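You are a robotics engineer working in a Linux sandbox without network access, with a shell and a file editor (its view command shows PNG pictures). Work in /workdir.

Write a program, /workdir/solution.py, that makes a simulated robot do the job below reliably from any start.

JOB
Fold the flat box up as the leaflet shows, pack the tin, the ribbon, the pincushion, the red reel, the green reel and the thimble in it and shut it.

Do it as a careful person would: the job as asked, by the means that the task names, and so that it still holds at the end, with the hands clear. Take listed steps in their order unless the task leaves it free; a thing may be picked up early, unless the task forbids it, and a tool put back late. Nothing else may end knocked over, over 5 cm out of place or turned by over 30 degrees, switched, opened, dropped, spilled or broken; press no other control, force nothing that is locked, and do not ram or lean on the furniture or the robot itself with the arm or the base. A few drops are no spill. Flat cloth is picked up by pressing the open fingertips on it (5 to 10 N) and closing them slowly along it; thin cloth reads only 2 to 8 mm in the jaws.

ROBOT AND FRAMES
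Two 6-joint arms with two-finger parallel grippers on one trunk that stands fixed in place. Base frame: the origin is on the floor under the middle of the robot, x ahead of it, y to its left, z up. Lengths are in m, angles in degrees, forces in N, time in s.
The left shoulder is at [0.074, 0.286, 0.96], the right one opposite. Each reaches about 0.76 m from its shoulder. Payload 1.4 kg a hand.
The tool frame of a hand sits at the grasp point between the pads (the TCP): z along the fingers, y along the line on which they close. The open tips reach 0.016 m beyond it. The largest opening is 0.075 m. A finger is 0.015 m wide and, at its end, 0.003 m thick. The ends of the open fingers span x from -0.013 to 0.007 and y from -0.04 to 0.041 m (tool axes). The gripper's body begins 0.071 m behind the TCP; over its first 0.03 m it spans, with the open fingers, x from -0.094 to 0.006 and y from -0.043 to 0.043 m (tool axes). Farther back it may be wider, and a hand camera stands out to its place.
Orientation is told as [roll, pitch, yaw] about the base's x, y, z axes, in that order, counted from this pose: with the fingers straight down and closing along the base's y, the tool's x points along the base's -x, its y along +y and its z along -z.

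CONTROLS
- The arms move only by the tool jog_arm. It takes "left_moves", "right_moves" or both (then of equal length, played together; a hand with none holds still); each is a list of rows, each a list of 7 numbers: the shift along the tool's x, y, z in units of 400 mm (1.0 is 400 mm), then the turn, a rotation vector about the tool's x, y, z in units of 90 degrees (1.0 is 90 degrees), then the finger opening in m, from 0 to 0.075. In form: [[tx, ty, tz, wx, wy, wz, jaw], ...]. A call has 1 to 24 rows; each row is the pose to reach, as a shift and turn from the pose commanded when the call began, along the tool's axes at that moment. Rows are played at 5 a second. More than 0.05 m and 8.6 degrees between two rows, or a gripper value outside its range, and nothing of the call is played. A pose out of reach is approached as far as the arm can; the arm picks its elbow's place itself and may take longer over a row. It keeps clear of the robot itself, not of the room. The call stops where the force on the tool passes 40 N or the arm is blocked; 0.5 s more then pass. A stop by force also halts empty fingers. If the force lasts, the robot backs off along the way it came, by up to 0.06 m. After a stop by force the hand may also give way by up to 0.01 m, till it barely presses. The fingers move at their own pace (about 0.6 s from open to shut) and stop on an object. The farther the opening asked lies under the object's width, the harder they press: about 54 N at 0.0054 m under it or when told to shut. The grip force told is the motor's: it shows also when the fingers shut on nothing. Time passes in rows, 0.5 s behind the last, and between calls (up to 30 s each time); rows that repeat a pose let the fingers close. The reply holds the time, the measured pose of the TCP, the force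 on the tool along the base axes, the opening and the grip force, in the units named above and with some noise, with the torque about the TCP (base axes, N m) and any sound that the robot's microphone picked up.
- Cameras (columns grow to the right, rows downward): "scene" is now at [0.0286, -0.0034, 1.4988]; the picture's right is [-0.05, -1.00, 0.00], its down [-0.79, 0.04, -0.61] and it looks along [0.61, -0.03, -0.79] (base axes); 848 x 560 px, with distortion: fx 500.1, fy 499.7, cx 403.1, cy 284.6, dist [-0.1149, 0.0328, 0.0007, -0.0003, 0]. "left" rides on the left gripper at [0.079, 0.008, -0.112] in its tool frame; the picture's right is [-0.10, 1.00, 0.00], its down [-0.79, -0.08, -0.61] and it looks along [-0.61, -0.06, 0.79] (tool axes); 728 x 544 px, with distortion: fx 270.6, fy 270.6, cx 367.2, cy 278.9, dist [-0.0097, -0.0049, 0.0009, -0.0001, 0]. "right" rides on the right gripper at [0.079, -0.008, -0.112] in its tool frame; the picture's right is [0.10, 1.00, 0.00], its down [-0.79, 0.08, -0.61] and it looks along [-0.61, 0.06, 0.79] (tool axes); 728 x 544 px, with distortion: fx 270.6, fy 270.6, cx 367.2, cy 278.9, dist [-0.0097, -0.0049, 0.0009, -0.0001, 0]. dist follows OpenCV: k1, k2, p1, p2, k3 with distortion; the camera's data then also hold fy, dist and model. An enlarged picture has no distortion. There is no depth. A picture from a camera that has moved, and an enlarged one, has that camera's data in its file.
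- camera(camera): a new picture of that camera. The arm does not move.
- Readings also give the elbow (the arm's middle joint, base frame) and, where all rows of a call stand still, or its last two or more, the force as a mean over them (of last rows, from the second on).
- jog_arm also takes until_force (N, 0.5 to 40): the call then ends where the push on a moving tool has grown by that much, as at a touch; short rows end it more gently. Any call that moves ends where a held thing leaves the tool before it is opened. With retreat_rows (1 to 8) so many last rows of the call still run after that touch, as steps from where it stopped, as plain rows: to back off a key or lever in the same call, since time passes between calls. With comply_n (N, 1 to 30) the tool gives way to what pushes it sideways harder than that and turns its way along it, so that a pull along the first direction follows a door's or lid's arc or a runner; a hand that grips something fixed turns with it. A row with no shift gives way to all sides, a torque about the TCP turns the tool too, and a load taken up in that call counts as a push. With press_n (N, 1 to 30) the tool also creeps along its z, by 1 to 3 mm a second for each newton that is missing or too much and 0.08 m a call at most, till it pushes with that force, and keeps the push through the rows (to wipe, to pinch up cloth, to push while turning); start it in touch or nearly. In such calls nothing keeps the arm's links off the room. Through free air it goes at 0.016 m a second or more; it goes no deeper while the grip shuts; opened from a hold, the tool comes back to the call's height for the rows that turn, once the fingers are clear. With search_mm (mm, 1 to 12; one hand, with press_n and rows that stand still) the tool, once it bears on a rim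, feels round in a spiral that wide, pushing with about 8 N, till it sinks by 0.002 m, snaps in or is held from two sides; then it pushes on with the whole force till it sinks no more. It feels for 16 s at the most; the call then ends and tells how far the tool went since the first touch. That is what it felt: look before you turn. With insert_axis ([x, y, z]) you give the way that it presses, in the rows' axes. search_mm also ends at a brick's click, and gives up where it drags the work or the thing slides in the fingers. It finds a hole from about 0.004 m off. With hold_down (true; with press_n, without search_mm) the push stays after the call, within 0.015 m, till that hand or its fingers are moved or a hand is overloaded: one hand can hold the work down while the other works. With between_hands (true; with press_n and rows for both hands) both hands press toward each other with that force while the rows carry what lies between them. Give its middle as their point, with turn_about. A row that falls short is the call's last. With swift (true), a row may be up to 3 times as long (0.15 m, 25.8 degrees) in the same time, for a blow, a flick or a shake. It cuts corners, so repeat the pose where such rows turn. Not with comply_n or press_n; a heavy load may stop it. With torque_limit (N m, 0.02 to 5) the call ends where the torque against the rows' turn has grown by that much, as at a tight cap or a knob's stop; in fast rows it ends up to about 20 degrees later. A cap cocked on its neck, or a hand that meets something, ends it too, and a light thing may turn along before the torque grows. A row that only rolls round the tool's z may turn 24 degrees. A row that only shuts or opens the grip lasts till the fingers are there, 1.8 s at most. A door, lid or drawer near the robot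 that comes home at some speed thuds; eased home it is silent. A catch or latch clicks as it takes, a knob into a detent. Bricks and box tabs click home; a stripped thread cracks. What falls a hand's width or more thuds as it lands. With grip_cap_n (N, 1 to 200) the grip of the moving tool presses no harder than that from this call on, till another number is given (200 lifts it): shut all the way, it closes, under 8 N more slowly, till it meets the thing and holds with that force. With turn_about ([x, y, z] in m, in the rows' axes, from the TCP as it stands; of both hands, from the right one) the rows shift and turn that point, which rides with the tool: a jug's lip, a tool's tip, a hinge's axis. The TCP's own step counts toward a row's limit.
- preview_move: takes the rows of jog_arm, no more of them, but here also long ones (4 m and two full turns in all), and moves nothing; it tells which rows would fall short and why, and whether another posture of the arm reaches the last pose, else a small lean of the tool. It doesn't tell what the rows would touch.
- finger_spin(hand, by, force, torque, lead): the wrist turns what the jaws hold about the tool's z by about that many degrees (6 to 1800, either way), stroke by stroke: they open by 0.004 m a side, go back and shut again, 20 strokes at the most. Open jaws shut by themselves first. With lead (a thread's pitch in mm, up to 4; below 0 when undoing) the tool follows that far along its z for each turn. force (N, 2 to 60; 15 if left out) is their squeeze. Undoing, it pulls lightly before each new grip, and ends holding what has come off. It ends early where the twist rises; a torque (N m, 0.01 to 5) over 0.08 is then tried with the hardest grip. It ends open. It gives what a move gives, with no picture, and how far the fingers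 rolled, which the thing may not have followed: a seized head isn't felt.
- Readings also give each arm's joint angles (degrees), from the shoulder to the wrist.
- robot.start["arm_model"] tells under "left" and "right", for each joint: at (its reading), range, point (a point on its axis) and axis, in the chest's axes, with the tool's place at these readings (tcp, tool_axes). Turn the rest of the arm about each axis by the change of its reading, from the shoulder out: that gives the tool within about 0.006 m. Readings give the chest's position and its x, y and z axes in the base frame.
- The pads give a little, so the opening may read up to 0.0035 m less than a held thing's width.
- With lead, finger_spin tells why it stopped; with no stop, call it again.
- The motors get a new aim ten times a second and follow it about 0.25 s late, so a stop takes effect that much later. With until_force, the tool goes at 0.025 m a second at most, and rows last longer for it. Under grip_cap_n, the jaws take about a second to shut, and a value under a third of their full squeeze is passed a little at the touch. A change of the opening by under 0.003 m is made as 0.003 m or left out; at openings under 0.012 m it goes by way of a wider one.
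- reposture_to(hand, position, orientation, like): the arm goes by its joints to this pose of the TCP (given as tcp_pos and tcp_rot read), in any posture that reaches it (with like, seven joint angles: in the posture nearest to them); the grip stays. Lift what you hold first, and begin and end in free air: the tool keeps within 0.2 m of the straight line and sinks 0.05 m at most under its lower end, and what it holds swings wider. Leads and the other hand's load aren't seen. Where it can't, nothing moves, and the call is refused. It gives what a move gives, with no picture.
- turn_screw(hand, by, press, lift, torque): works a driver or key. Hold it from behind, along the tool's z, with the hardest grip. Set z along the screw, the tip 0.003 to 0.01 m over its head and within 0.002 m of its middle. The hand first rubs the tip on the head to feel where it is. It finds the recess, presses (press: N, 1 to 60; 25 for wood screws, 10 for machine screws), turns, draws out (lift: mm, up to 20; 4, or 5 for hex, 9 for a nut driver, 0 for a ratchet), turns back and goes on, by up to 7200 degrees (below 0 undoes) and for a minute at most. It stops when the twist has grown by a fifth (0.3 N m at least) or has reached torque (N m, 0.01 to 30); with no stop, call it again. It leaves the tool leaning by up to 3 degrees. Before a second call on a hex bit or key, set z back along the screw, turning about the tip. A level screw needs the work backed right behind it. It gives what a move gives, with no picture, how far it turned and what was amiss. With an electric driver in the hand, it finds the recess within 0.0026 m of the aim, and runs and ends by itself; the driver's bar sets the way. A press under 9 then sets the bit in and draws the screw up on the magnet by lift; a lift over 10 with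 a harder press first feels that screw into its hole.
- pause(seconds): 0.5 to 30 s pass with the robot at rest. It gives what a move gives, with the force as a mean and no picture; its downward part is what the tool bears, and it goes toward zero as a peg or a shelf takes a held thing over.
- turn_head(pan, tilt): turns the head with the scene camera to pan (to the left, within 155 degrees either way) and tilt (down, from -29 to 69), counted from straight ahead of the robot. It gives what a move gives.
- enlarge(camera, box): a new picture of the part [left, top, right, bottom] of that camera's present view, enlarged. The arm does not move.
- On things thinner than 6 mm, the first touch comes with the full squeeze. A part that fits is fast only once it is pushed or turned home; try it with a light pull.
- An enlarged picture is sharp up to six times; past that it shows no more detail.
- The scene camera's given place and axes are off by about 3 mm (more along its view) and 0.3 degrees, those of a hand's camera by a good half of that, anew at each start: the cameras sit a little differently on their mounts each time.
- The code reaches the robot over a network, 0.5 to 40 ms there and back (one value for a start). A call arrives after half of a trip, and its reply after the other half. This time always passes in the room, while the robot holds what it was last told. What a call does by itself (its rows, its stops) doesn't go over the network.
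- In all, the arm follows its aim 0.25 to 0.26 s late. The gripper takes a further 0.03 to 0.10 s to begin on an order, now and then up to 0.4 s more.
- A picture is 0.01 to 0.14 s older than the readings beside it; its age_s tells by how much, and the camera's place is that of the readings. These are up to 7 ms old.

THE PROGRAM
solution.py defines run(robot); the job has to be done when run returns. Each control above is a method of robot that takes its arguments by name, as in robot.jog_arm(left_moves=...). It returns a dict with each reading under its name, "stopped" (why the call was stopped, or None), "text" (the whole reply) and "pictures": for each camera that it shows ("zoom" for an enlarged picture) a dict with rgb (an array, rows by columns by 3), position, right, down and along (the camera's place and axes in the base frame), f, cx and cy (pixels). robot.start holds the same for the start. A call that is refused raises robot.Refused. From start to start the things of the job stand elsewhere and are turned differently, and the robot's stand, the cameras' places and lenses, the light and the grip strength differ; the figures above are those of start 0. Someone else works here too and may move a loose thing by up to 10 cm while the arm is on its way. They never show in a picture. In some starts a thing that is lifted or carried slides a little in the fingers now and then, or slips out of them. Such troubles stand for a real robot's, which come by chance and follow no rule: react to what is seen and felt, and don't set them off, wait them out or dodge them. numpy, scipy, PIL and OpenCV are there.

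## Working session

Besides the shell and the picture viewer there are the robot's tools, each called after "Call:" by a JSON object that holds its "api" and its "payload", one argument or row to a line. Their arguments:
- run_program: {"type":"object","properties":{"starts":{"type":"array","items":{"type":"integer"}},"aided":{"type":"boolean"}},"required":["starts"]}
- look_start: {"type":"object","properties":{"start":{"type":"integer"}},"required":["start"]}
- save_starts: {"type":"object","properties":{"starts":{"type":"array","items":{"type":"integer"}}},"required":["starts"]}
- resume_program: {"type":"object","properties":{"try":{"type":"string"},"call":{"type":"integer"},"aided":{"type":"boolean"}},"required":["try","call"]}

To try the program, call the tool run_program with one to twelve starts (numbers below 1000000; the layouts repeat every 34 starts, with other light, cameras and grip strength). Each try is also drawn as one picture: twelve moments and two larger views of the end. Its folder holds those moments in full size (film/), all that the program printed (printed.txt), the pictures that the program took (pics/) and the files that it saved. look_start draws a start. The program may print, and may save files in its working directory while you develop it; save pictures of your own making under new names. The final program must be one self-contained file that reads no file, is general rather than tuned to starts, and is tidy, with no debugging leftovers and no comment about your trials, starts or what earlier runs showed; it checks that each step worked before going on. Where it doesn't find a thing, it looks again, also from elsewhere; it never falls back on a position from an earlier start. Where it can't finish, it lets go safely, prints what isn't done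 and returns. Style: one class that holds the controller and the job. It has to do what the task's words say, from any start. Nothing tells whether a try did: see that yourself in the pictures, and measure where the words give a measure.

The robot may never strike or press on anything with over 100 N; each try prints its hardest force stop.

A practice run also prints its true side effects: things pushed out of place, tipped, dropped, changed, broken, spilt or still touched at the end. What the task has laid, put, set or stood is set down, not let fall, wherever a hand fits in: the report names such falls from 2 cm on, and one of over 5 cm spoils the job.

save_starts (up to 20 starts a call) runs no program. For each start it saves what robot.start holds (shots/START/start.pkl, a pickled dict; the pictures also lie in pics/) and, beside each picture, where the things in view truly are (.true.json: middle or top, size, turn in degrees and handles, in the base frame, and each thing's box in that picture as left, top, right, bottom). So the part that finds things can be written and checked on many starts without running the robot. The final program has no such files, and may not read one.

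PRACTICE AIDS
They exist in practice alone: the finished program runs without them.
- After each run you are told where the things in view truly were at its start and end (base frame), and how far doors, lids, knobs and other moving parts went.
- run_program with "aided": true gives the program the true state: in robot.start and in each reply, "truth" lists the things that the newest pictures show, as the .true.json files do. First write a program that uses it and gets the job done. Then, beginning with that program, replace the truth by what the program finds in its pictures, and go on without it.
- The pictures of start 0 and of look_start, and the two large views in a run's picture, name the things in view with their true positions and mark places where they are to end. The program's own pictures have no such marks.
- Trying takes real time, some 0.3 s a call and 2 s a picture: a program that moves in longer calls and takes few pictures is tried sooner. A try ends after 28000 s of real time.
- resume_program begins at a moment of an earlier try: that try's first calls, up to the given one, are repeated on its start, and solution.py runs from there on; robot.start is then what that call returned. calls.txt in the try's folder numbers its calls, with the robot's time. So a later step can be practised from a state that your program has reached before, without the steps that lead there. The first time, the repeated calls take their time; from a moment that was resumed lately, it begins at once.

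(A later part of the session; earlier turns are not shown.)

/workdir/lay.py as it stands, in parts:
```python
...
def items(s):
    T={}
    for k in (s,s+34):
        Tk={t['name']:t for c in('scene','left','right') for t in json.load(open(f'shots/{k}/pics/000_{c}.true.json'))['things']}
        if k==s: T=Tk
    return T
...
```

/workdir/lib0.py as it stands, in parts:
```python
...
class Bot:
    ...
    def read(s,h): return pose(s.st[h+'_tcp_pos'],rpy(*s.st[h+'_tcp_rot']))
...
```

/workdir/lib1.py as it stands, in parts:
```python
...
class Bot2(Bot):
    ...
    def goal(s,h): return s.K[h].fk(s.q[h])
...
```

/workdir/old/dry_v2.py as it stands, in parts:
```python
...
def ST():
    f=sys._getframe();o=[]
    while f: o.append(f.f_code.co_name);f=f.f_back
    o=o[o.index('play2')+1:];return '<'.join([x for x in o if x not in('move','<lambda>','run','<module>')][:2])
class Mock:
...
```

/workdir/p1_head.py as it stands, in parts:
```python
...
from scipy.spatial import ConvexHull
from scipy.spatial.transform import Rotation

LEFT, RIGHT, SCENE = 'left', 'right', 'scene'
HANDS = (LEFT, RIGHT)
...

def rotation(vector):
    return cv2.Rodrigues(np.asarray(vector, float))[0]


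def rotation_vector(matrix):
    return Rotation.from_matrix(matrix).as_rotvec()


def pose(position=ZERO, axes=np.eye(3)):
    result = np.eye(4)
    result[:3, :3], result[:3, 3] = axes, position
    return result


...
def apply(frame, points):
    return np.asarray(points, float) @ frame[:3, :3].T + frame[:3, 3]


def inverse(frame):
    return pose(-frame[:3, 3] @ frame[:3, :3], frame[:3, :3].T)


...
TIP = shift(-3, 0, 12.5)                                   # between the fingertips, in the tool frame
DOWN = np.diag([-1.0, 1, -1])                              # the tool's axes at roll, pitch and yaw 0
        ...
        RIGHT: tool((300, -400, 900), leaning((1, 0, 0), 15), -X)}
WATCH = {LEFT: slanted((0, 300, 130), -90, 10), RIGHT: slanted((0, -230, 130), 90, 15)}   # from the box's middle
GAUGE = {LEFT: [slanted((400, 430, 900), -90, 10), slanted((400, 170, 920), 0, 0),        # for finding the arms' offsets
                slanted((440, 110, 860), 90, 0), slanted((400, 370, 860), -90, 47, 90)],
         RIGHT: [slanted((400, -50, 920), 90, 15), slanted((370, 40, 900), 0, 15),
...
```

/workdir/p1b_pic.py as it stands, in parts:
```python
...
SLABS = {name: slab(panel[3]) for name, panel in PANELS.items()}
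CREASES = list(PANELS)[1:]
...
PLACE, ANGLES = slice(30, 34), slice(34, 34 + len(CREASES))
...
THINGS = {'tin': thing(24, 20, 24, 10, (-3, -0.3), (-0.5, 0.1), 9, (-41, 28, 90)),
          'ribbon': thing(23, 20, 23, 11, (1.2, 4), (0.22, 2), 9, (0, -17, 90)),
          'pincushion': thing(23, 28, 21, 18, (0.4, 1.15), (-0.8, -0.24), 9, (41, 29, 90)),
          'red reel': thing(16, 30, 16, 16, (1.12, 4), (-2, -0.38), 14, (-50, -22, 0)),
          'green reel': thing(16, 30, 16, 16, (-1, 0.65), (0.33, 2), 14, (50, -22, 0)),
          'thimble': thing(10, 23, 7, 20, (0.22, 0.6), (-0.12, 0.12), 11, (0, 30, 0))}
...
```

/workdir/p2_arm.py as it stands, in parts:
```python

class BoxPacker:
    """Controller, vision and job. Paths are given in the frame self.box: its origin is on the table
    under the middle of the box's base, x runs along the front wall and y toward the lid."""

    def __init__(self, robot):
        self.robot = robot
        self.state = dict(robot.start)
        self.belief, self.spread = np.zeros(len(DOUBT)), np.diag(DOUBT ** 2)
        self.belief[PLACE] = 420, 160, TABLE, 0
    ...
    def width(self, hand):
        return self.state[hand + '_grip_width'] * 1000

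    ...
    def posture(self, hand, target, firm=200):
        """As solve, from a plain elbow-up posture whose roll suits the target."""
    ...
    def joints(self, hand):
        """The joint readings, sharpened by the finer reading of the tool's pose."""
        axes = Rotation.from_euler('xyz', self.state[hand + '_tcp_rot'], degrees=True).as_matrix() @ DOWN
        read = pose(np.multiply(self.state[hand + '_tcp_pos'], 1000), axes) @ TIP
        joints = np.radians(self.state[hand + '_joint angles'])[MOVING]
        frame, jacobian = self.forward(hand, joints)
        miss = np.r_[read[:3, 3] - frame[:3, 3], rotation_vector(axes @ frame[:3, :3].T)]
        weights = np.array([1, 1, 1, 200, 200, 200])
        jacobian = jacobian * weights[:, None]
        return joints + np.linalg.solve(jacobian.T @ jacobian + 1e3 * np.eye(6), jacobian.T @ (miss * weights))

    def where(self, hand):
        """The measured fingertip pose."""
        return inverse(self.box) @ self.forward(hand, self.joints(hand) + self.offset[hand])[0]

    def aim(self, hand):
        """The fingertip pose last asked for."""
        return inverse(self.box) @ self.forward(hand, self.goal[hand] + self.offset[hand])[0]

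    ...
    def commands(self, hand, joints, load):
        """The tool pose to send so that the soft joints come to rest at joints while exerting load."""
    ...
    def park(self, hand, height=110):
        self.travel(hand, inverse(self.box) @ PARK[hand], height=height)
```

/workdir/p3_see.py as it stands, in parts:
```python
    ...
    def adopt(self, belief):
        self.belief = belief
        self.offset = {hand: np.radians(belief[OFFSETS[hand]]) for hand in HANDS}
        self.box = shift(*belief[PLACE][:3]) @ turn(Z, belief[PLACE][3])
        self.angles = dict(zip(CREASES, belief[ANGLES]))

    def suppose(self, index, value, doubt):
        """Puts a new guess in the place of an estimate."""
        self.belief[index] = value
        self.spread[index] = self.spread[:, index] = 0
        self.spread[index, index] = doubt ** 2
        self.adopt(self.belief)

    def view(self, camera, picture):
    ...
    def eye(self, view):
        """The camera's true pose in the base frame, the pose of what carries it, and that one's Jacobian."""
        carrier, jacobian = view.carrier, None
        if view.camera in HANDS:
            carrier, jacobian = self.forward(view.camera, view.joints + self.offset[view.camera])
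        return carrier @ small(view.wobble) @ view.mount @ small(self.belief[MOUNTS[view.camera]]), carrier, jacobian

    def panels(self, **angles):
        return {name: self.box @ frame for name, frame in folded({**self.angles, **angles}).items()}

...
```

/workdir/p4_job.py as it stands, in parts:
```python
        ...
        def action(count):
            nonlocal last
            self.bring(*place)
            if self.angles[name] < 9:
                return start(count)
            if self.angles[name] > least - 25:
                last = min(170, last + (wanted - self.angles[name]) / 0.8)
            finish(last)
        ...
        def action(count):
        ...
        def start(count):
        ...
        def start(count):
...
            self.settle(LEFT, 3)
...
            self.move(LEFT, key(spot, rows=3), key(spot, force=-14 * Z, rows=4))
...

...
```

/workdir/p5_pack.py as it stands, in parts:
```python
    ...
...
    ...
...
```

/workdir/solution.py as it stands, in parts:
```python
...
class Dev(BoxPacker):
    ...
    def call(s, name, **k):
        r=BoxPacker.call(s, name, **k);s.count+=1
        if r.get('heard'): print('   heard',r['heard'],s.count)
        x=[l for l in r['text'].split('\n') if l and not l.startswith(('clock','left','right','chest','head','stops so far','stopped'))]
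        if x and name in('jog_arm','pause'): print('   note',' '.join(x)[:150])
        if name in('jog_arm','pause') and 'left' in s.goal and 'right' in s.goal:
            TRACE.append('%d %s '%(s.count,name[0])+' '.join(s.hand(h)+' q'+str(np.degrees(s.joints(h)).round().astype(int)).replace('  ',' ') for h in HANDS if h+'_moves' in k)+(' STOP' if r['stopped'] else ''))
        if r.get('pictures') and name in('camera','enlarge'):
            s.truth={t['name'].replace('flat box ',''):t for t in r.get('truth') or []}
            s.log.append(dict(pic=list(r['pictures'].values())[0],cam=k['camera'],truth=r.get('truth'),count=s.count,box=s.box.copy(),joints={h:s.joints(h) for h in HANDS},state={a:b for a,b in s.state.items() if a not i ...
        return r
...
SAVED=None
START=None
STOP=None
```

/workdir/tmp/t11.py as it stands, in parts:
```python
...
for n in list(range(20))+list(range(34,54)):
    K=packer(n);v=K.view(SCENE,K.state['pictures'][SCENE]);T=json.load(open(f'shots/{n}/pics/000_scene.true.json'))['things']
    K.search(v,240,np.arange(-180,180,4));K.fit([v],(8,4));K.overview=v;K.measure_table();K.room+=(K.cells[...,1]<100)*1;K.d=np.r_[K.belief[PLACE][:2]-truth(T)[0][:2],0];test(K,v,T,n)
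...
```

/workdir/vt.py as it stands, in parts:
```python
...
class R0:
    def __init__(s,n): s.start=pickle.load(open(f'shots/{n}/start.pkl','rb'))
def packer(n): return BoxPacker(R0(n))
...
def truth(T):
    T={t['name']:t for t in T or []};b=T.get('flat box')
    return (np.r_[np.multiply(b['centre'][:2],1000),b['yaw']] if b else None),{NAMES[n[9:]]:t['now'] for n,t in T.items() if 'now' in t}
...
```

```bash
        raise Failed('the tabs did not click')

    def fold_front(self):
        def action(count):
            self.bring(self.near, TRAY_Y)
            self.roll_front()
            for name in ('front', 'top', 'inner'):
                self.suppose(ANGLES.start + CREASES.index(name), 90, 3)
            self.latch_front()

        def check():
            self.inspect({} if self.latched else {'front': (0, 100), 'top': (0, 100), 'inner': (0, 110)})
        self.attempt('folding the front wall', lambda: self.latched, action, check, 3)

    # ---------------------------------------------------------------- the lid

    def fold_wing(self, sign):
        def start(count):
            spot = slanted((sign * 108, 195, CARD), -90, 0)
            self.travel(LEFT, shift(z=12) @ spot, 0, glance=True)
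            self.settle(LEFT, 3)
            self.pinch(RIGHT, slanted((-35, -63, 33), 0, 50) if sign > 0 else slanted((15, -63, 26), 0, 15), 40, 9.8)
            self.move(LEFT, key(spot, rows=3), key(spot, force=-14 * Z, rows=4))
            self.tip_up(RIGHT, LEFT, sign, 43.5 - 3.5 * sign + 2 * min(count, 2))

        def finish(last):
            self.hold(*((-40, 160, 21, 73, 46, -30) if sign > 0 else (26, 137, 22, 62, 40, 60)))
            self.overfold(np.array([sign * WING, 203, 0]), sign * X, 45.6, last)
        name, x = ('far wing', self.far) if sign > 0 else ('near wing', self.near)
        self.raise_panel(name, (x, LID_Y), start, finish, 157, 90, 98)

    def fold_flap(self):
        def start(count):
            self.hold(-33, 155, 23, 70, 46, -30)
            along, lean = LIFTS[count % len(LIFTS)]
            self.lift_edge(np.array([along, FLAP, 0]), Y, 44.6, 8, lean, -X)

        def finish(last):
            self.hold(-33, 155, 23, 70, 46, -30)
            self.overfold(np.array([8, FLAP, 0]), Y, 44.6, last, 0, 0, -X)
        self.raise_panel('flap', (self.near, LID_Y), start, finish, 121, 56, 66)

    def fold_back(self):
        """The right hand tips the tray to let the left one under the lid, and then holds it down."""
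        def action(count):
            self.bring(self.near, LID_Y)
            grip = slanted((-10, -63, 22), 0, 15)
            self.pinch(RIGHT, grip, 44, 9.8)
            self.travel(LEFT, nudge(300, 22, 47)[0], 0)
            self.settle(LEFT, 3)
            self.move(RIGHT, key(turn(X, 12, -68 * Y) @ grip, rows=5))
            self.move(LEFT, nudge(218, 24, 47), nudge(212, 50, 47))
            self.move(RIGHT, key(grip, rows=4), key(grip, force=-12 * Z, moment=-250 * X, rows=3))
            arc = []
            for angle in range(22, 93, 5):
                along, normal = swung(Y, angle)
                tip = BACK * Y + along * ramp(angle, 16, 153, 45, 150, 72, 100, 90, 46) - normal * 4
                arc.append(nudge(tip[1], tip[2], 47, normal * ramp(angle, 20, 1, 72, 2.5, 90, 6)))
            self.move(LEFT, *arc, rest=8)
            self.show('back', RIGHT)  # DEV
            self.move(LEFT, nudge(100, 60, 47), nudge(140, 80, 47), nudge(215, 80, 47), nudge(290, 110, 47))
            self.release(RIGHT, 40)
            self.suppose(ANGLES.start + CREASES.index('back'), 50, 10)
        self.attempt('folding the back wall', lambda: self.angles['back'] > 38, action,
                     lambda: self.inspect({'back': (0, 80)}), 4)

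    def tuck_lid(self, tuck):
        """One left finger brings the lid over and the other backs the box up. The right fingers first hold
        the front wall down, then bend the flap in."""
        hinge, jaw, rest = np.array([0, BACK, WALL + 1]), 73, self.angles['flap']

        def on_lid(angle, force=2.2, backing=0, clear=0):
            along, normal = swung(Y, angle)
            upper = hinge + along * ramp(angle, 90, 72, 130, 60, 150, 58, 169, 52) - normal * (2.5 + clear)
            lean = min(49, np.degrees(np.arccos(np.clip((BACK + 3.5 + clear - upper[1]) / jaw, 0, 1))))
            half = (Y * cos(lean) - Z * sin(lean)) * jaw / 2
            return key(shift(*upper + half - 12 * X) @ nudge(0, 0, lean)[0], jaw, normal * force - Y * backing,
                       np.cross(half, -normal * force - Y * backing))

        def on_flap(angle, bend, clear=0):
            along, normal = swung(Y, angle + bend)
            tip = hinge + swung(Y, angle)[0] * (FLAP - LID) + along * 30 - normal * (3.5 + clear)
            return key(shift(*tip + 10 * X) @ nudge(0, 0, -48)[0], 0, normal * max(0, bend - rest) * 0.11)

        def both(path):
            self.together([on_lid(angle, ramp(bend, 66, 2.2, 86, 1.2, 106, 2.6), 0.085 * (bend - rest)) for angle, bend in path],
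                          [on_flap(angle, bend) for angle, bend in path])
        self.travel(RIGHT, nudge(-58, 70, -50)[0], 0, glance=True)
        self.settle(RIGHT)
        self.move(RIGHT, nudge(-58, 57, -50, rows=2), nudge(-58, 57, -50, -10 * Z + 2 * Y, rows=4))
        self.travel(LEFT, shift(y=120, z=-10) @ on_lid(72)[0], jaw)
        self.move(LEFT, key(shift(y=50) @ on_lid(72)[0]), *[on_lid(angle) for angle in np.linspace(72, 141, 13)])
        self.move(RIGHT, nudge(-64, 66, -50, rows=4), nudge(-108, 90, -50), nudge(-98, 135, -48), on_flap(141, rest, 18))
        self.settle(RIGHT, 2.5)
        self.show('half', RIGHT)  # DEV
        self.move(RIGHT, on_flap(141, rest, 8))
        both(np.linspace((141, rest), (146, 82), 8))
        both(np.linspace((146, 82), (153, tuck), 8))
        self.show('bent', RIGHT)  # DEV
        both(np.linspace((153, tuck), (167, tuck), 10))
        self.show('in', RIGHT)  # DEV
        self.together([on_lid(168, 3.5)[:3] + (5,)], [nudge(-78, 66, -48, rows=5)])
        self.move(RIGHT, nudge(-105, 105, -40))
        self.show('let go', RIGHT)  # DEV
        self.move(RIGHT, nudge(-44, 100, -35), nudge(-44, 80, -35, -2 * Z, 3), nudge(-48, 56, -35, -5 * Z, 6), rest=5)
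        self.show('pressed', RIGHT)  # DEV
        self.move(LEFT, key(shift(y=12, z=8) @ self.aim(LEFT), rows=4), key(shift(y=70, z=80) @ self.aim(LEFT)))
        self.unload(RIGHT)
        self.move(RIGHT, key(shift(z=15) @ self.aim(RIGHT), rows=4), key(shift(y=-60, z=60) @ self.aim(RIGHT)))
        for name in ('back', 'lid', 'flap'):
            self.suppose(ANGLES.start + CREASES.index(name), 90, 5)

    def shut(self):
        def action(count):
            self.bring(self.near, LID_Y)
            self.tuck_lid(95 + 5 * count)
        self.attempt('shutting the lid', lambda: self.angles['back'] + self.angles['lid'] > 174, action,
                     lambda: self.inspect({'lid': (0, 100), 'back': (30, 100), 'flap': (30, 110)}), 4)
E
cat > p5_pack.py <<'E'

    # ---------------------------------------------------------------- the things

    def find_things(self, names):
        """Looks for these things from the head, and for those it misses also from the right hand."""
        self.park(RIGHT)
        view, middle = self.close_up((190, -330, TABLE), (830, 130, TABLE + 30)), np.array([510, -100, TABLE])
        found = {name: self.spot(view, name, middle, 330) for name in names}
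        for lookout in LOOKOUTS:
            if all(place is not None for place in found.values()):
                break
            self.travel(RIGHT, inverse(self.box) @ lookout, OPEN)
            view = self.look(RIGHT)
            found = {name: self.spot(view, name, middle + 100 * Y, 420) if place is None else place
                     for name, place in found.items()}
        for name, place in found.items():
            self.places.pop(name, None)
            if place is not None:
                self.places[name] = place

    def clearance(self, target, jaw, name):
        """How far the right hand at this pose of the base frame stays from the box, the table, the robot's
        mount and all things but the named one."""
        balls = hand_balls(jaw)
        centres, radii = apply(target, balls[:, :3]), balls[:, 3]
        card = np.vstack([apply(frame, SLABS[other][0]) for other, frame in self.panels().items()])
        gaps = [np.linalg.norm(centres[:, None] - card, axis=2).min(1), np.where(balls[:, 2] < -30, centres[:, 2] - TABLE, 99),
                np.hypot(np.maximum(centres[:, 0] - 160, 0), np.maximum(np.abs(centres[:, 2] - 885) - 10, 0)) - 24]
        for other, place in self.places.items():
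            if other != name:
                offset, item = centres - place, THINGS[other]
                gaps.append(np.hypot(np.maximum(np.hypot(*offset.T[:2]) - item.radius, 0), np.maximum(offset[:, 2] - item.height, 0)))
        return (np.min(gaps, axis=0) - radii).min()

    def approach(self, name, place, leans):
        """The pose (base frame) and opening with which the right hand best gets round the thing at this place."""
        item, options = THINGS[name], []
        away = (place - self.chain[RIGHT]['points'][0])[:2]
        radial = np.degrees(np.arctan2(away[1], away[0]))
        for lean in leans:
            tip = place + Z * max(item.grasp, ramp(lean, 45, 0, 56, item.height - 9))
            for heading in radial + np.arange(-110, 111, 10):
                target = slanted(tip, heading, lean)
                miss = max(self.posture(RIGHT, target @ shift(z=back))[1] for back in (0, -50))
                if miss < 7:
                    for jaw in (min(OPEN, 2 * item.radius + 30), 2 * item.radius + 16):
                        room = min(self.clearance(target @ shift(z=back), jaw, name) for back in (0, -25, -50))
                        options.append((min(room, 10) + min(room, 3) * 3 - 2 * miss - abs(heading - radial) / 40 + jaw / 5
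                                        - lean / 4, target, jaw, lean))
        if not options:
            raise Failed(f'the {name} is out of reach')
        return max(options, key=lambda option: option[0])[1:]

    def pick(self, name):
        """Takes the thing up from the table and tells the fingers' lean and their height on it."""
        if name not in self.places:
            raise Failed(f'the {name} is not to be seen')
        place, item = self.places[name], THINGS[name]
        target, jaw, lean = self.approach(name, place, (20, 30, 40, 50, 55))
        target = inverse(self.box) @ target
        self.travel(RIGHT, target @ shift(z=-50), jaw, 80)
        self.settle(RIGHT, 2)
        seen = self.spot(self.look(RIGHT), name, place, 130)
        if seen is not None and np.linalg.norm(seen - place) > 14:
            raise Failed(f'the {name} has been moved')
        self.move(RIGHT, key(target, rows=5))
        self.settle(RIGHT, 2)
        width = self.grip(RIGHT, 0, 12)
        self.show('picked', RIGHT)  # DEV
        if not 1.2 * item.radius < width < 2 * item.radius + 6:
            raise Failed(f'the fingers hold {width:.0f} mm instead of the {name}')
        height = self.where(RIGHT)[2, 3]
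        self.move(RIGHT, key(shift(z=40) @ target, rows=4))
        return lean, height

    def set_down(self, name, target):
        """Lowers the held thing to the pose, lets go and backs out."""
        self.move(RIGHT, key(shift(z=12) @ target, rows=4))
        self.settle(RIGHT, 2)
        self.move(RIGHT, key(target, force=-2 * Z, rows=4), rest=2)
        self.show('set', RIGHT)  # DEV
        width = self.width(RIGHT)
        if width < THINGS[name].radius:
            raise Slipped(f'the {name} has slipped')
        self.grip(RIGHT, width + 8)
        self.move(RIGHT, key(shift(z=62) @ target, rows=5))

    def free_place(self, name, allowed):
        """The free spot of the table nearest to the thing that the right hand works at with ease."""
        cells = self.cells[self.room > 45]
        distance = np.linalg.norm((cells - self.chain[RIGHT]['points'][0])[:, :2], axis=1)
        cells = cells[(distance > 280) & (distance < 570) & allowed(cells)]
        gaps = np.min([np.linalg.norm(cells - place, axis=1) - THINGS[other].radius - THINGS[name].radius
                       for other, place in self.places.items() if other != name] + [np.full(len(cells), 50)], axis=0)
        if not len(cells) or gaps.max() < 8:
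            raise Failed(f'there is no room for the {name}')
        cell = cells[(gaps * 12 - np.linalg.norm(cells - self.places[name], axis=1)).argmax()]
        return np.r_[cell[:2], self.box[2, 3]]

    def shift_thing(self, name, lean, height, allowed):
        """Sets the held thing down at a free place."""
        place = self.free_place(name, allowed)
        target = inverse(self.box) @ self.approach(name, place, [lean])[0]
        target[2, 3] = height
        self.travel(RIGHT, shift(z=40) @ target, height=0)
        self.set_down(name, target)

    def clear_of_work(self, points):
        """Whether things at these points are out of the way of the blank and of the hands that fold it."""
        x, y = points[..., 0], points[..., 1]
        goal = shift(self.far, TRAY_Y, self.box[2, 3])
        card = np.vstack([apply(blend(self.box, goal, share), SLABS[name][0][::8]) for name in PANELS for share in (0, 0.3, 0.6, 1)])
        beside = np.where((x > self.far - 190) & (x < self.near + 170), y < TRAY_Y - 275, y < 0)
        return beside & (np.linalg.norm(points[..., None, :] - card, axis=-1).min(-1) > 42)

    def make_room(self):
        def in_the_way():
            return [name for name, place in self.places.items() if not self.clear_of_work(place)]

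        def action(count):
            name = min(in_the_way(), key=lambda name: self.places[name][0])
            self.shift_thing(name, *self.pick(name), self.clear_of_work)
        self.find_things(THINGS)
        self.attempt('making room', lambda: not in_the_way(), action, lambda: self.find_things(THINGS), 9)

    def stow(self, name):
        """Puts the thing in its slot; one that the hand only just reaches is first brought nearer."""
        lean, height = self.pick(name)
        if lean > 20:
            return self.shift_thing(name, lean, height, lambda points: points[:, 1] < LID_Y - 160)
        x, y, heading = THINGS[name].slot
        target = slanted((x, y, height + CARD), heading, lean)
        self.travel(RIGHT, shift(y=-140 - y, z=38) @ target, height=0)
        self.move(RIGHT, key(shift(y=-135 - y, z=66) @ target), key(shift(z=66) @ target))
        self.glance(RIGHT)
        self.move(RIGHT, key(shift(z=62) @ target))
        self.settle(RIGHT)
        self.set_down(name, target)
        self.packed.add(name)

    def pack(self):
        def check():
            self.park(RIGHT)
            self.survey((), {})
            self.find_things([name for name in THINGS if name not in self.packed])
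        self.bring(self.near, LID_Y)
        self.park(LEFT)
        check()
        for name in THINGS:
            self.attempt(f'packing the {name}', lambda: name in self.packed, lambda count: self.stow(name), check, 6)
            self.places.pop(name, None)

    # ---------------------------------------------------------------- the job

    def steps(self):
        ears = [(across, lengthwise) for lengthwise in (1, -1) for across in (-1, 1)]
        return [('finding the blank', self.get_bearings), ('making room', self.make_room),
                ('placing the blank', lambda: self.bring(self.far, TRAY_Y)),
                ('the far side', lambda: self.fold_side(1)), ('the near side', lambda: self.fold_side(-1)),
                ('the ears', lambda: [self.fold_ear(*ear) for ear in ears]), ('the front wall', self.fold_front),
                ('the far wing', lambda: self.fold_wing(1)), ('the near wing', lambda: self.fold_wing(-1)),
                ('the flap', self.fold_flap), ('the back wall', self.fold_back),
                ('packing', self.pack), ('shutting', self.shut)]
E
python3 - <<'E'
s=open('/workdir/p1_head.py').read()
s=s.replace('''
# The blank: where''','''LOOKOUTS = [slanted((330, -170, 940), 10, 10), slanted((480, -120, 940), 20, 30), slanted((400, 60, 980), 60, 20)]
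TRAY_Y, LID_Y = 240, 110                                   # where the box lies for folding the tray and the lid
LIFTS = [(-8, 4.5), (12, 3), (-22, 6), (22, 4.5), (2, 7.5)]   # places along an edge, and leans, for taking it up

# The blank: where''')
open('/workdir/p1_head.py','w').write(s)
s=open('/workdir/p2_arm.py').read()
s=s.replace("        self.chain, self.tints = {}, {}\n","        self.chain, self.tints, self.sounds = {}, {}, []\n        self.places, self.packed, self.latched = {}, set(), False\n")
s=s.replace("        self.state.update(reply)\n","        self.state.update(reply)\n        self.sounds.append(str(reply.get('heard')))\n")
s=s.replace('''    def travel(self, hand, target, jaw=None, height=110):
        """Goes up to the height, over, and down to the target."""
        self.unload(hand)
''','''    def travel(self, hand, target, jaw=None, height=110, glance=False):
        """Goes up to the height, over, and down to the target, if need be after a glance at the box."""
        if glance:
            self.travel(hand, shift(z=max(0, height - 25 - target[2, 3])) @ target, jaw, height)
            self.glance(hand)
            return self.move(hand, key(target), pace=24, rest=2)
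        self.unload(hand)
''')
s=s.replace("level = max(self.box","ceiling = max(self.box").replace("rise = max(0, level - frame","rise = max(0, ceiling - frame")
open('/workdir/p2_arm.py','w').write(s)
E
grep -n "heard" -r runs/047*/printed.txt | head -3; ls runs/058_start19 runs/058_start19/pics | head -30; df -h /workdir | tail -1
```

```text
7:   note heard: click, click
12:['stopped', 'clock', 'chest position', 'chest axes', 'head pan, tilt', 'arm_model', 'taken', 'every row is in reach', 'text', 'truth', 'pictures', 'heard']
runs/058_start19:
calls.txt
ckpt.pkl
film
film.png
log.pkl
pics
printed.txt
solution.py
trace.pkl

runs/058_start19/pics:
000_left.json
000_left.png
000_right.json
000_right.png
000_scene.json
000_scene.png
009_scene.json
009_scene.png
010_zoom.json
010_zoom.png
011_zoom.json
011_zoom.png
018_left.json
018_left.png
023_left.json
023_left.png
028_left.json
028_left.png
/dev/vda        252G  3.4G   78G   5% /
```

```bash
cd /workdir && cat > dev.py <<'E'


import pickle, base64, time, zlib, builtins, traceback, copy
np.set_printoptions(precision=1, suppress=True, linewidth=200, legacy='1.25')
TRACE=[];OUT=[]
def say(*a): OUT.append(' '.join(map(str,a)))
def print(*a): say('!!',*[str(x)[:160] for x in a])
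NAMES={'right side':'far side','left side':'near side','back wall':'back','front wall':'front','wall top':'top','inner wall':'inner','lid':'lid','lid flap':'flap','right lid wing':'far wing','left lid wing':'near wing'}
NAMES.update({f'{a} {e} ear':f'{b} {e} ear' for a,b in(('right','far'),('left','near')) for e in('back','front')})
def short(n): return ''.join(w[0] for w in n.split()) if ' ' in n else n[:3]
class Dev(BoxPacker):
    def __init__(s, robot):
        s.log=[];s.ckpt={};s.count=0;s.truth={};s.tally=[]
        if SAVED:
            s.__dict__.update(pickle.loads(zlib.decompress(base64.b64decode(SAVED))));s.robot=robot;s.state.update(robot.start);s.tally=[]
        else:
            BoxPacker.__init__(s, robot)
    def call(s, name, **k):
        r=BoxPacker.call(s, name, **k);s.count+=1
        if r.get('heard'): say('   heard',r['heard'],s.count)
        if r.get('stopped'): say('   stopped',r['stopped'],s.count)
        if name in('jog_arm','pause') and 'left' in s.goal and 'right' in s.goal:
            TRACE.append('%d %s '%(s.count,name[0])+' '.join(s.hand(h)+' q'+str(np.degrees(s.joints(h)).round().astype(int)).replace('  ',' ') for h in HANDS if h+'_moves' in k)+(' STOP' if r['stopped'] else ''))
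        if r.get('pictures') and name in('camera','enlarge'):
            s.truth.update({t['name'].replace('flat box ',''):dict(t,count=s.count) for t in r.get('truth') or []})
            s.log.append(dict(pic={a:b for a,b in list(r['pictures'].values())[0].items() if a!='rgb'},cam=k['camera'],truth=r.get('truth'),count=s.count,belief=s.belief.copy(),spread=s.spread.copy(),tints=dict(s.tints),state={a:b for a,b in s.state.items() if a not in('pictures','truth','text','arm_model')}))
        return r
    def restate(s,h):
        if 'left' in s.goal and 'right' in s.goal: say('   restate',s.hand(h))
        BoxPacker.restate(s,h)
    def mark(s, name):
        d={k:v for k,v in s.__dict__.items() if k not in('robot','log','ckpt')};d['state']={a:b for a,b in s.state.items() if a not in('pictures','truth','text')};d['sounds']=[]
        if 'overview' in d: o=d['overview']=copy.copy(s.overview);o.tint=o.evidence=o.contrast=o.debug=None;o.rgb=0*o.rgb
        s.ckpt[name]=(s.count,zlib.compress(pickle.dumps(d)));say('#',name,s.count,'t%.0f'%s.state['clock']);s.step=name
    def true(s,since): return {NAMES[n]:t['now'] for n,t in s.truth.items() if 'now' in t and t['count']>since}
    def off(s,since):
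        t=s.truth.get('flat box')
        return np.r_[apply(inverse(s.box),np.multiply(t['centre'],1000)),(t['yaw']-s.belief[PLACE][3]+180)%360-180,t['tilt']] if t and t['count']>since else None
    def hand(s,h):
        return '%s(%.0f,%.0f,%.1f) e(%.0f,%.0f,%.0f) w%.1f f(%.0f,%.0f,%.0f)'%(h[0],*s.where(h)[:3,3],*(s.where(h)-s.aim(h))[:3,3],s.width(h),*s.state[h+'_contact_force'])
    def show(s, tag, cam=LEFT):
        n=s.count
        if cam and SHOW: s.call('camera',camera=cam)
        o=s.off(n);say('  ',s.count,tag,*[s.hand(h) for h in([cam] if cam else HANDS)],*['%s=%.0f'%(short(k),v) for k,v in s.true(n).items() if abs(v-s.angles[k])>4],'' if o is None else 'box(%.0f,%.0f,%.0f y%.0f t%.0f)'%tuple(o))
    def survey(s,hands,ranges):
        n=s.count;v=BoxPacker.survey(s,hands,ranges);s.log[-1]['survey']=(len(v),ranges);T=s.true(n);o=s.off(n)
        bad=[k for k in T if abs(T[k]-s.angles[k])>12]
        say(' ',s.count,'S (%.0f,%.0f,%.1f)'%tuple(s.belief[PLACE][[0,1,3]]),'' if o is None else 'off(%.0f,%.0f,%.0f y%.1f)'%tuple(o[:4]),*['%s=%.0f/%.0f%s'%(short(k),a,T.get(k,np.nan),'??'*(k in bad)) for k,a in s.angles.items() if k in ranges or abs(a-T.get(k,a))>4],'c',[s.conflicts(x) for x in v])
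        if bad: s.tally.append('?'+','.join(map(short,bad)))
        if HELP:
            for k in bad: s.suppose(ANGLES.start+CREASES.index(k),T[k],3)
        return v
    def glance(s,hand):
        n=s.count;b=s.belief[PLACE].copy();w=s.where(hand)[:3,3];BoxPacker.glance(s,hand);o=s.off(n);s.log[-1]['glance']=1
        say(' ',s.count,'g',hand[0],s.where(hand)[:3,3]-w,'' if o is None else 'off(%.0f,%.0f,%.0f y%.1f)'%tuple(o[:4]))
    def find_things(s,names):
        n=s.count;BoxPacker.find_things(s,names)
        say(' ',s.count,'things',*['%s%s'%(k[:3],None if k not in s.places else s.places[k][:2].round().astype(int) if k not in s.truth else (s.places[k]-np.multiply(s.truth[k]['centre'],1000))[:2].round().astype(int)) for k in names])
    def attempt(s,task,done,action,check,tries=5):
        def act(c):
            say(' >',task,c,s.count)
            if c>(task.startswith('plac') or task.endswith(('side','wing','flap'))): s.tally.append(short(task.split(' the ')[-1])+str(c))
            if c>=MOST and not task.startswith(('plac','mak')): raise KeyboardInterrupt(task)
            action(c)
        BoxPacker.attempt(s,task,done,act,check,tries)
    def get_bearings(s):
        BoxPacker.get_bearings(s);say('  edge %.0f leaflet %.0f far %.0f near %.0f'%(s.edge,s.leaflet,s.far,s.near),s.belief[:12],s.off(0))
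KEYS='bear room place far near ears front fw nw flap back pack shut'.split()
def run(robot):
    d=Dev(robot);t=time.time();end='done'
    try:
        go=START is None
        for name,step in (STEPS(d) if STEPS else zip(KEYS,[b for a,b in d.steps()])):
            go=go or name==START
            if go:
                d.mark(name)
                if name==STOP: break
                step()
        else: d.mark('end')
    except (Failed,KeyboardInterrupt) as e: end='FAILED '+str(e)[:120];say(end)
    except Exception: end=traceback.format_exc()[-700:];say(end)
    finally:
        open('dev.txt','w').write('\n'.join(OUT)+'\n');pickle.dump(TRACE,open('trace.pkl','wb'));pickle.dump(d.log,open('log.pkl','wb'));pickle.dump(d.ckpt,open('ckpt.pkl','wb'))
    builtins.print(d.step,end,*d.tally,'|',sum(o.startswith('!!') for o in OUT),'troubles, %d calls %.0f s'%(d.count,time.time()-t))
STEPS=None
E
cat > mk.py <<'E'
# mk.py [run[:start] step [startstep]] [stop=name] [exp=file] [help=0] [show=0] [most=n]: builds solution.py; with run+step it embeds that checkpoint
import sys,glob,pickle,base64
a=[x for x in sys.argv[1:] if '=' not in x];o=dict(x.split('=') for x in sys.argv[1:] if '=' in x);saved=start=None
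if a:
    r,_,n=a[0].partition(':');d=sorted(glob.glob(f'runs/{int(r):03d}_start{n or "*"}'))[0]
    n,b=pickle.load(open(d+'/ckpt.pkl','rb'))[a[1]];saved=base64.b64encode(b).decode();start=a[2] if len(a)>2 else a[1];print('resume',d[5:],n)
src=''.join(open(f).read() for f in('p1_head.py','p1b_pic.py','p2_arm.py','p3_see.py','p4_job.py','p5_pack.py','dev.py')+((o['exp']+'.py',) if 'exp' in o else ()))
open('solution.py','w').write(src+f'\nSAVED={saved!r}\nSTART={start!r}\nSTOP={o.get("stop")!r}\nHELP={o.get("help",1)}\nSHOW={o.get("show",1)}\nMOST={o.get("most",99)}\n')
E
cat > dry.py <<'E'
# kinematic mock: dry.py [start] [far=..] [near=..] [-v] [-q] [@call]; reports limits, hand-hand and plate clearances per step (needs a build without checkpoint)
import pickle,sys,json,numpy as np,cv2,copy
G={};exec(open('solution.py').read(),G);globals().update({k:G[k] for k in('pose','rotation','rotation_vector','Rotation','inverse','apply','TIP','DOWN','HANDS','shift','turn','Z','PLACE','ANGLES','CREASES','THINGS','SLABS','SCENE')})
G.update(SAVED=None,START=None,SHOW=0)
ROWS=[int(a[1:]) for a in sys.argv if a[0]=='@'];O=dict(a.split('=') for a in sys.argv if '=' in a);N=([int(a) for a in sys.argv[1:] if a.isdigit()]+[19])[0];G['STOP']=O.get('stop',G['STOP'])
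def links(K,h,q):
    c=K.chain[h];T=np.eye(4);P=[];A=[]
    for p,a,d in zip(c['points'],c['axes'],q-c['zero']):
        P.append(apply(T,p));A.append(T[:3,:3]@a);R=rotation(a*d);T=T@pose(p-R@p,R)
    return T@c['tip']@inverse(TIP),P,A
def spheres(K,h,q,jaw):
    T,P,A=links(K,h,q);L=[]
    for s in(-1,1):
        L+=[(-3,s*(jaw/2+2),8,6),(-8,s*(jaw/2+4),-8,10),(-8,s*(jaw/2+7),-30,13),(-32,s*(jaw/2+7),-32,13)]+[(x,s*(jaw/2+12),-58,14) for x in(-8,-30,-52,-74)]
    L+=[(x,y,-84,16) for x in(-10,-44,-78) for y in(-29,0,29)]+[(-44,0,z,31) for z in(-105,-130,-155)]+[(90,0,-122,18),(55,0,-127,8),(20,0,-127,8)]
    L=np.array(L);C2=[P[4],P[4]-A[4]*40,P[3]]+[P[3]+(P[2]-P[3])*f for f in(.2,.4,.6,.8,1)]
    return np.vstack([apply(T,L[:,:3]),C2]),np.r_[L[:,3],[32,34]+[36]*6]
def ST():
    f=sys._getframe();o=[]
    while f: o.append(f.f_code.co_name);f=f.f_back
    o=o[o.index('play')+1:];return '<'.join([x for x in o if x not in('move','<lambda>','run','<module>','travel','attempt','act','action')][:2])
LIM=dict(cmd=24,cplate=30,hands=20,low=10,leaf=15,item=5,card=6)
class Width(float):
    def __new__(c,v=.003): return float.__new__(c,v)
    def __mul__(s,o): return Width(float(s)*o)
    def __lt__(s,o): return o>40 or 'set_down' not in sys._getframe(1).f_code.co_name
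    def __gt__(s,o): return True
class Mock:
    class Refused(Exception):pass
    def __init__(s,n):
        s.start=pickle.load(open(f'shots/{n}/start.pkl','rb'));s.K=G['BoxPacker'](s);s.pics=s.start['pictures']
        s.st=dict(s.start);s.q={h:s.K.joints(h) for h in HANDS};s.jaw={h:75 for h in HANDS};s.m={};s.name=''
        s.T={t['name']:t for t in json.load(open(f'shots/{n}/pics/000_scene.true.json'))['things']}
    def sense(s,h):
        q=s.dev.goal[h];T=links(s.K,h,q)[0];s.st[h+'_tcp_pos']=(T[:3,3]/1000).tolist();s.st[h+'_tcp_rot']=Rotation.from_matrix(T[:3,:3]@DOWN).as_euler('xyz',degrees=True).tolist();s.st[h+'_joint angles']=np.insert(np.degrees(q),2,0).tolist()
    def note(s,k,v,h=''):
        if v<s.m.get(k,(999,))[0]: s.m[k]=(round(v),s.dev.count+1,h,ST())
    def rows(s,plans):
        d=s.dev;keep={k:copy.deepcopy(getattr(d,k)) for k in('lead','goal','strain','load')}
        card=np.vstack([apply(F,SLABS[n][0][::2]) for n,F in d.panels().items()]);card=card[card[:,2]>748]
        for i in range(max(map(len,plans.values()))):
            for h,p in plans.items(): s.q[h],s.jaw[h],ld=p[min(i,len(p)-1)];d.commands(h,s.q[h],ld)
            C={h:d.goal[h]+d.strain[h]+d.lead[h] if h in d.goal else s.q[h] for h in HANDS}
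            (a,r),(b,_),(a1,_),(b1,_)=[spheres(s.K,h,Q[h],s.jaw[h]) for Q in(s.q,C) for h in HANDS]
            gap=lambda a,b:np.linalg.norm(a[:,None]-b,axis=2)-r[:,None]-r
            if d.count+1 in ROWS: print(i+1,[(round(g.min()),np.unravel_index(g.argmin(),g.shape)) for g in(gap(a,b),gap(a1,b1))],[np.degrees(s.q[h]).round() for h in plans])
            s.note('cmd',gap(a1,b1).min());s.note('hands',gap(a,b).min())
            for h,c,c1 in(('left',a,a1),('right',b,b1)):
                if h not in plans: continue
                s.note('cplate',(np.hypot(np.maximum(c1[:,0]-160,0),np.maximum(np.abs(c1[:,2]-885)-10,0))-r).min(),h[0]);k=np.r_[4:8,12:len(r)]
                s.note('low',(c[k,2]-r[k]).min()-740,h[0])
                if hasattr(d,'leaflet'): s.note('leaf',(d.leaflet+(c[:,2]-740)*.25-c[:,0]-r)[(c[:,2]<1010)&(c[:,1]>0)&(c[:,1]<450)].min(initial=999),h[0])
                if len(card): s.note('card',(np.linalg.norm(c[16:,None]-card,axis=2)-r[16:,None]).min(),h[0])
                if s.name not in('room','pack'):
                    for n,p in d.places.items(): s.note('item',(np.hypot(np.maximum(np.hypot(*(c-p).T[:2])-THINGS[n].radius,0),np.maximum(c[:,2]-740-THINGS[n].height,0))-r).min(),h[0]+n[:3])
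        d.__dict__.update(keep)
    def jog_arm(s,**k):
        for h in HANDS:
            if h+'_moves' in k: s.sense(h);s.st[h+'_grip_width']=s.dev.jaw[h]/1000 or Width()
        return dict(s.st,text='',stopped=None,heard='click' if s.name=='front' else None)
    def __getattr__(s,n): return lambda **k:dict(s.st,text='')
M=Mock(N);B=G['BoxPacker']
class D(G['Dev']):
    def __init__(s,r): super().__init__(r);M.dev=s
    def play(s,plans,**k):
        if '-f' not in sys.argv: M.rows(plans)
        B.play(s,plans,**k)
    def mark(s,name):
        bad=['%s %d@%d%s:%s'%(k,*v) for k,v in M.m.items() if v[0]<LIM[k]]
        if M.m and (bad or '-q' not in sys.argv): print('  %-6s'%M.name,*['%s %d'%(k,v[0]) for k,v in M.m.items() if v[0]>=LIM[k] and v[0]<60 and '-q' not in sys.argv],'!!'*bool(bad),*bad)
        M.m={};M.name=s.step=name
    def set(s,n,a): s.suppose(ANGLES.start+CREASES.index(n),a,1)
    def look(s,c): return s.view(c,M.pics[c])
    def fit(s,*a): pass
    def glance(s,h): pass
    def conflicts(s,v): return 0
    def search(s,*a): t=M.T['flat box'];s.belief[PLACE]=t['centre'][0]*1000,t['centre'][1]*1000,740,t['yaw'];s.adopt(s.belief)
    def measure_table(s):
        B.measure_table(s);s.leaflet=float(O.get('leaflet',620));s.edge=float(O.get('edge',200));s.room=np.maximum(s.room,60*((s.cells[...,1]>-200)&(s.cells[...,1]<100)&(s.cells[...,0]>s.edge+45)))
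    def survey(s,hands,ranges):
        for n in ranges:
            a=s.angles[n]
            if n.endswith(('side','wing','flap')) and len(ranges)==1: s.set(n,20 if a<9 else 66 if n=='flap' else 92)
    def find_things(s,names):
        s.park('right')
        for n in names: s.places.setdefault(n,np.r_[np.multiply(M.T[n]['centre'][:2],1000),740])
    def spot(s,*a): return None
    def free_place(s,name,allowed): s.next=B.free_place(s,name,allowed);G['say']('  move',name,s.places[name].round(),s.next);return s.next
    def shift_thing(s,name,*a): B.shift_thing(s,name,*a);s.places[name]=s.next
    def approach(s,name,place,leans): r=B.approach(s,name,place,leans);G['say']('  approach',name,r[1:],'room %.0f'%s.clearance(r[0],r[1],name),'miss %.0f'%s.posture('right',r[0])[1]);return r
    def press_points(s,m): p=B.press_points(s,m);G['say']('  press',p[:,:2].round().tolist());return p
    def assume(s,p): B.assume(s,p);G['say']('  at',s.belief[PLACE].round())
    def show(s,*a): pass
G['Dev']=D;G['pickle']=type('P',(),dict(dump=staticmethod(lambda *a:None)));G['open']=lambda *a:open('/dev/null','w')
G['run'](M)
for o in G['OUT']:
    if '-v' in sys.argv and 'heard' not in o or o.startswith('!!'): print(o)
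E
python3 mk.py && time python3 dry.py 19
```

```text
bear FAILED the left hand cannot reach [400. 370. 860.] | 0 troubles, 15 calls 1 s
real	0m1.703s
user	0m1.333s
sys	0m0.206s
```

```bash
cd /workdir && sed -i 's/slanted((400, 370, 860), -90, 47, 90)/slanted((400, 370, 860), -90, 47, -90)/' p1_head.py && python3 mk.py && time python3 dry.py 19
```

```text
  bear   
  room   
  place  cplate 43 low 57 
far FAILED folding the far side did not work fs2 fs3 fs4 fs5 fs6 fs7 fs8 | 10 troubles, 351 calls 5 s
!! placing the box: the left hand cannot reach [400. 540. 870.]
!! folding the far side: the left hand cannot reach [400. 540. 870.]
!! folding the far side: the left hand cannot reach [400. 540. 870.]
!! folding the far side: the left hand cannot reach [400. 540. 870.]
!! folding the far side: the left hand cannot reach [400. 540. 870.]
!! folding the far side: the left hand cannot reach [400. 540. 870.]
!! folding the far side: the left hand cannot reach [400. 540. 870.]
!! folding the far side: the left hand cannot reach [400. 540. 870.]
!! folding the far side: the left hand cannot reach [400. 540. 870.]
!! folding the far side: the left hand cannot reach [400. 540. 870.]
real	0m4.969s
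user	0m5.064s
sys	0m0.150s
```

```bash
cd /workdir && sed -i 's/WATCH = {LEFT: slanted((0, 300, 130), -90, 10)/WATCH = {LEFT: slanted((-20, 290, 130), -62, 12)/' p1_head.py && python3 mk.py && time python3 dry.py 19
```

```text
  bear   
  room   
  place  cplate 43 low 57 
  far    cmd 42 hands 51 low 40 leaf 50 
  near   cplate 43 low 39 card 19 !! cmd -14@149:tip_up<start hands -36@143:tip_up<start
  ears   hands 24 low 27 card 57 
  front  cmd 54 hands 48 !! cplate 1@392r:latch_front<fold_front low -13@392r:latch_front<fold_front card -11@398r:release<latch_front
  fw     
  nw     
  flap   
back FAILED folding the back wall did not work box2 box3 box4 box5 box6 box7 box8 box2 box3 box4 box5 box6 box7 box8 box2 box3 box4 box5 box6 box7 box8 box2 box3 box4 box5 box6 box7 box8 box2 box3 box4 box5 box6 box7 box8 box2 box3 box4 box5 box6 box7 box8 box2 box3 box4 box5 box6 box7 box8 bw1 box2 box3 box4 box5 box6 box7 box8 bw2 box2 box3 box4 box5 box6 box7 box8 bw3 box2 box3 box4 box5 box6 box7 box8 | 100 troubles, 805 calls 11 s
!! placing the box: the right hand cannot reach [400. 177. 800.]
!! placing the box: the right hand cannot reach [400. 177. 800.]
!! placing the box: the right hand cannot reach [400. 177. 800.]
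!! placing the box: the right hand cannot reach [400. 177. 800.]
!! placing the box: the right hand cannot reach [400. 177. 800.]
!! placing the box: the right hand cannot reach [400. 177. 800.]
!! placing the box: the right hand cannot reach [400. 177. 800.]
!! placing the box: the right hand cannot reach [400. 177. 800.]
!! placing the box: the right hand cannot reach [400. 177. 800.]
!! folding the far wing: placing the box did not work
!! placing the box: the right hand cannot reach [400. 177. 800.]
!! placing the box: the right hand cannot reach [400. 177. 800.]
!! placing the box: the right hand cannot reach [400. 177. 800.]
!! placing the box: the right hand cannot reach [400. 177. 800.]
!! placing the box: the right hand cannot reach [400. 177. 800.]
!! placing the box: the right hand cannot reach [400. 177. 800.]
!! placing the box: the right hand cannot reach [400. 177. 800.]
!! placing the box: the right hand cannot reach [400. 177. 800.]
!! placing the box: the right hand cannot reach [400. 177. 800.]
!! folding the far wing: placing the box did not work
!! placing the box: the right hand cannot reach [400. 177. 800.]
!! placing the box: the right hand cannot reach [400. 177. 800.]
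!! placing the box: the right hand cannot reach [400. 177. 800.]
!! placing the box: the right hand cannot reach [400. 177. 800.]
!! placing the box: the right hand cannot reach [400. 177. 800.]
!! placing the box: the right hand cannot reach [400. 177. 800.]
!! placing the box: the right hand cannot reach [400. 177. 800.]
!! placing the box: the right hand cannot reach [400. 177. 800.]
!! placing the box: the right hand cannot reach [400. 177. 800.]
!! folding the near wing: placing the box did not work
!! placing the box: the right hand cannot reach [400. 177. 800.]
!! placing the box: the right hand cannot reach [400. 177. 800.]
!! placing the box: the right hand cannot reach [400. 177. 800.]
!! placing the box: the right hand cannot reach [400. 177. 800.]
!! placing the box: the right hand cannot reach [400. 177. 800.]
!! placing the box: the right hand cannot reach [400. 177. 800.]
!! placing the box: the right hand cannot reach [400. 177. 800.]
!! placing the box: the right hand cannot reach [400. 177. 800.]
!! placing the box: the right hand cannot reach [400. 177. 800.]
!! folding the near wing: placing the box did not work
!! placing the box: the right hand cannot reach [400. 177. 800.]
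!! placing the box: the right hand cannot reach [400. 177. 800.]
!! placing the box: the right hand cannot reach [400. 177. 800.]
!! placing the box: the right hand cannot reach [400. 177. 800.]
!! placing the box: the right hand cannot reach [400. 177. 800.]
!! placing the box: the right hand cannot reach [400. 177. 800.]
!! placing the box: the right hand cannot reach [400. 177. 800.]
!! placing the box: the right hand cannot reach [400. 177. 800.]
!! placing the box: the right hand cannot reach [400. 177. 800.]
!! folding the flap: placing the box did not work
!! placing the box: the right hand cannot reach [400. 177. 800.]
!! placing the box: the right hand cannot reach [400. 177. 800.]
!! placing the box: the right hand cannot reach [400. 177. 800.]
!! placing the box: the right hand cannot reach [400. 177. 800.]
!! placing the box: the right hand cannot reach [400. 177. 800.]
!! placing the box: the right hand cannot reach [400. 177. 800.]
!! placing the box: the right hand cannot reach [400. 177. 800.]
!! placing the box: the right hand cannot reach [400. 177. 800.]
!! placing the box: the right hand cannot reach [400. 177. 800.]
!! folding the flap: placing the box did not work
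!! placing the box: the right hand cannot reach [400. 177. 800.]
!! placing the box: the right hand cannot reach [400. 177. 800.]
!! placing the box: the right hand cannot reach [400. 177. 800.]
!! placing the box: the right hand cannot reach [400. 177. 800.]
!! placing the box: the right hand cannot reach [400. 177. 800.]
!! placing the box: the right hand cannot reach [400. 177. 800.]
!! placing the box: the right hand cannot reach [400. 177. 800.]
!! placing the box: the right hand cannot reach [400. 177. 800.]
!! placing the box: the right hand cannot reach [400. 177. 800.]
!! folding the back wall: placing the box did not work
!! placing the box: the right hand cannot reach [400. 177. 800.]
!! placing the box: the right hand cannot reach [400. 177. 800.]
!! placing the box: the right hand cannot reach [400. 177. 800.]
!! placing the box: the right hand cannot reach [400. 177. 800.]
!! placing the box: the right hand cannot reach [400. 177. 800.]
!! placing the box: the right hand cannot reach [400. 177. 800.]
!! placing the box: the right hand cannot reach [400. 177. 800.]
!! placing the box: the right hand cannot reach [400. 177. 800.]
!! placing the box: the right hand cannot reach [400. 177. 800.]
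!! folding the back wall: placing the box did not work
!! placing the box: the right hand cannot reach [400. 177. 800.]
!! placing the box: the right hand cannot reach [400. 177. 800.]
!! placing the box: the right hand cannot reach [400. 177. 800.]
!! placing the box: the right hand cannot reach [400. 177. 800.]
!! placing the box: the right hand cannot reach [400. 177. 800.]
!! placing the box: the right hand cannot reach [400. 177. 800.]
!! placing the box: the right hand cannot reach [400. 177. 800.]
!! placing the box: the right hand cannot reach [400. 177. 800.]
!! placing the box: the right hand cannot reach [400. 177. 800.]
!! folding the back wall: placing the box did not work
!! placing the box: the right hand cannot reach [400. 177. 800.]
!! placing the box: the right hand cannot reach [400. 177. 800.]
!! placing the box: the right hand cannot reach [400. 177. 800.]
!! placing the box: the right hand cannot reach [400. 177. 800.]
!! placing the box: the right hand cannot reach [400. 177. 800.]
!! placing the box: the right hand cannot reach [400. 177. 800.]
!! placing the box: the right hand cannot reach [400. 177. 800.]
!! placing the box: the right hand cannot reach [400. 177. 800.]
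!! placing the box: the right hand cannot reach [400. 177. 800.]
!! folding the back wall: placing the box did not work
real	0m11.144s
user	0m11.140s
sys	0m0.127s
```

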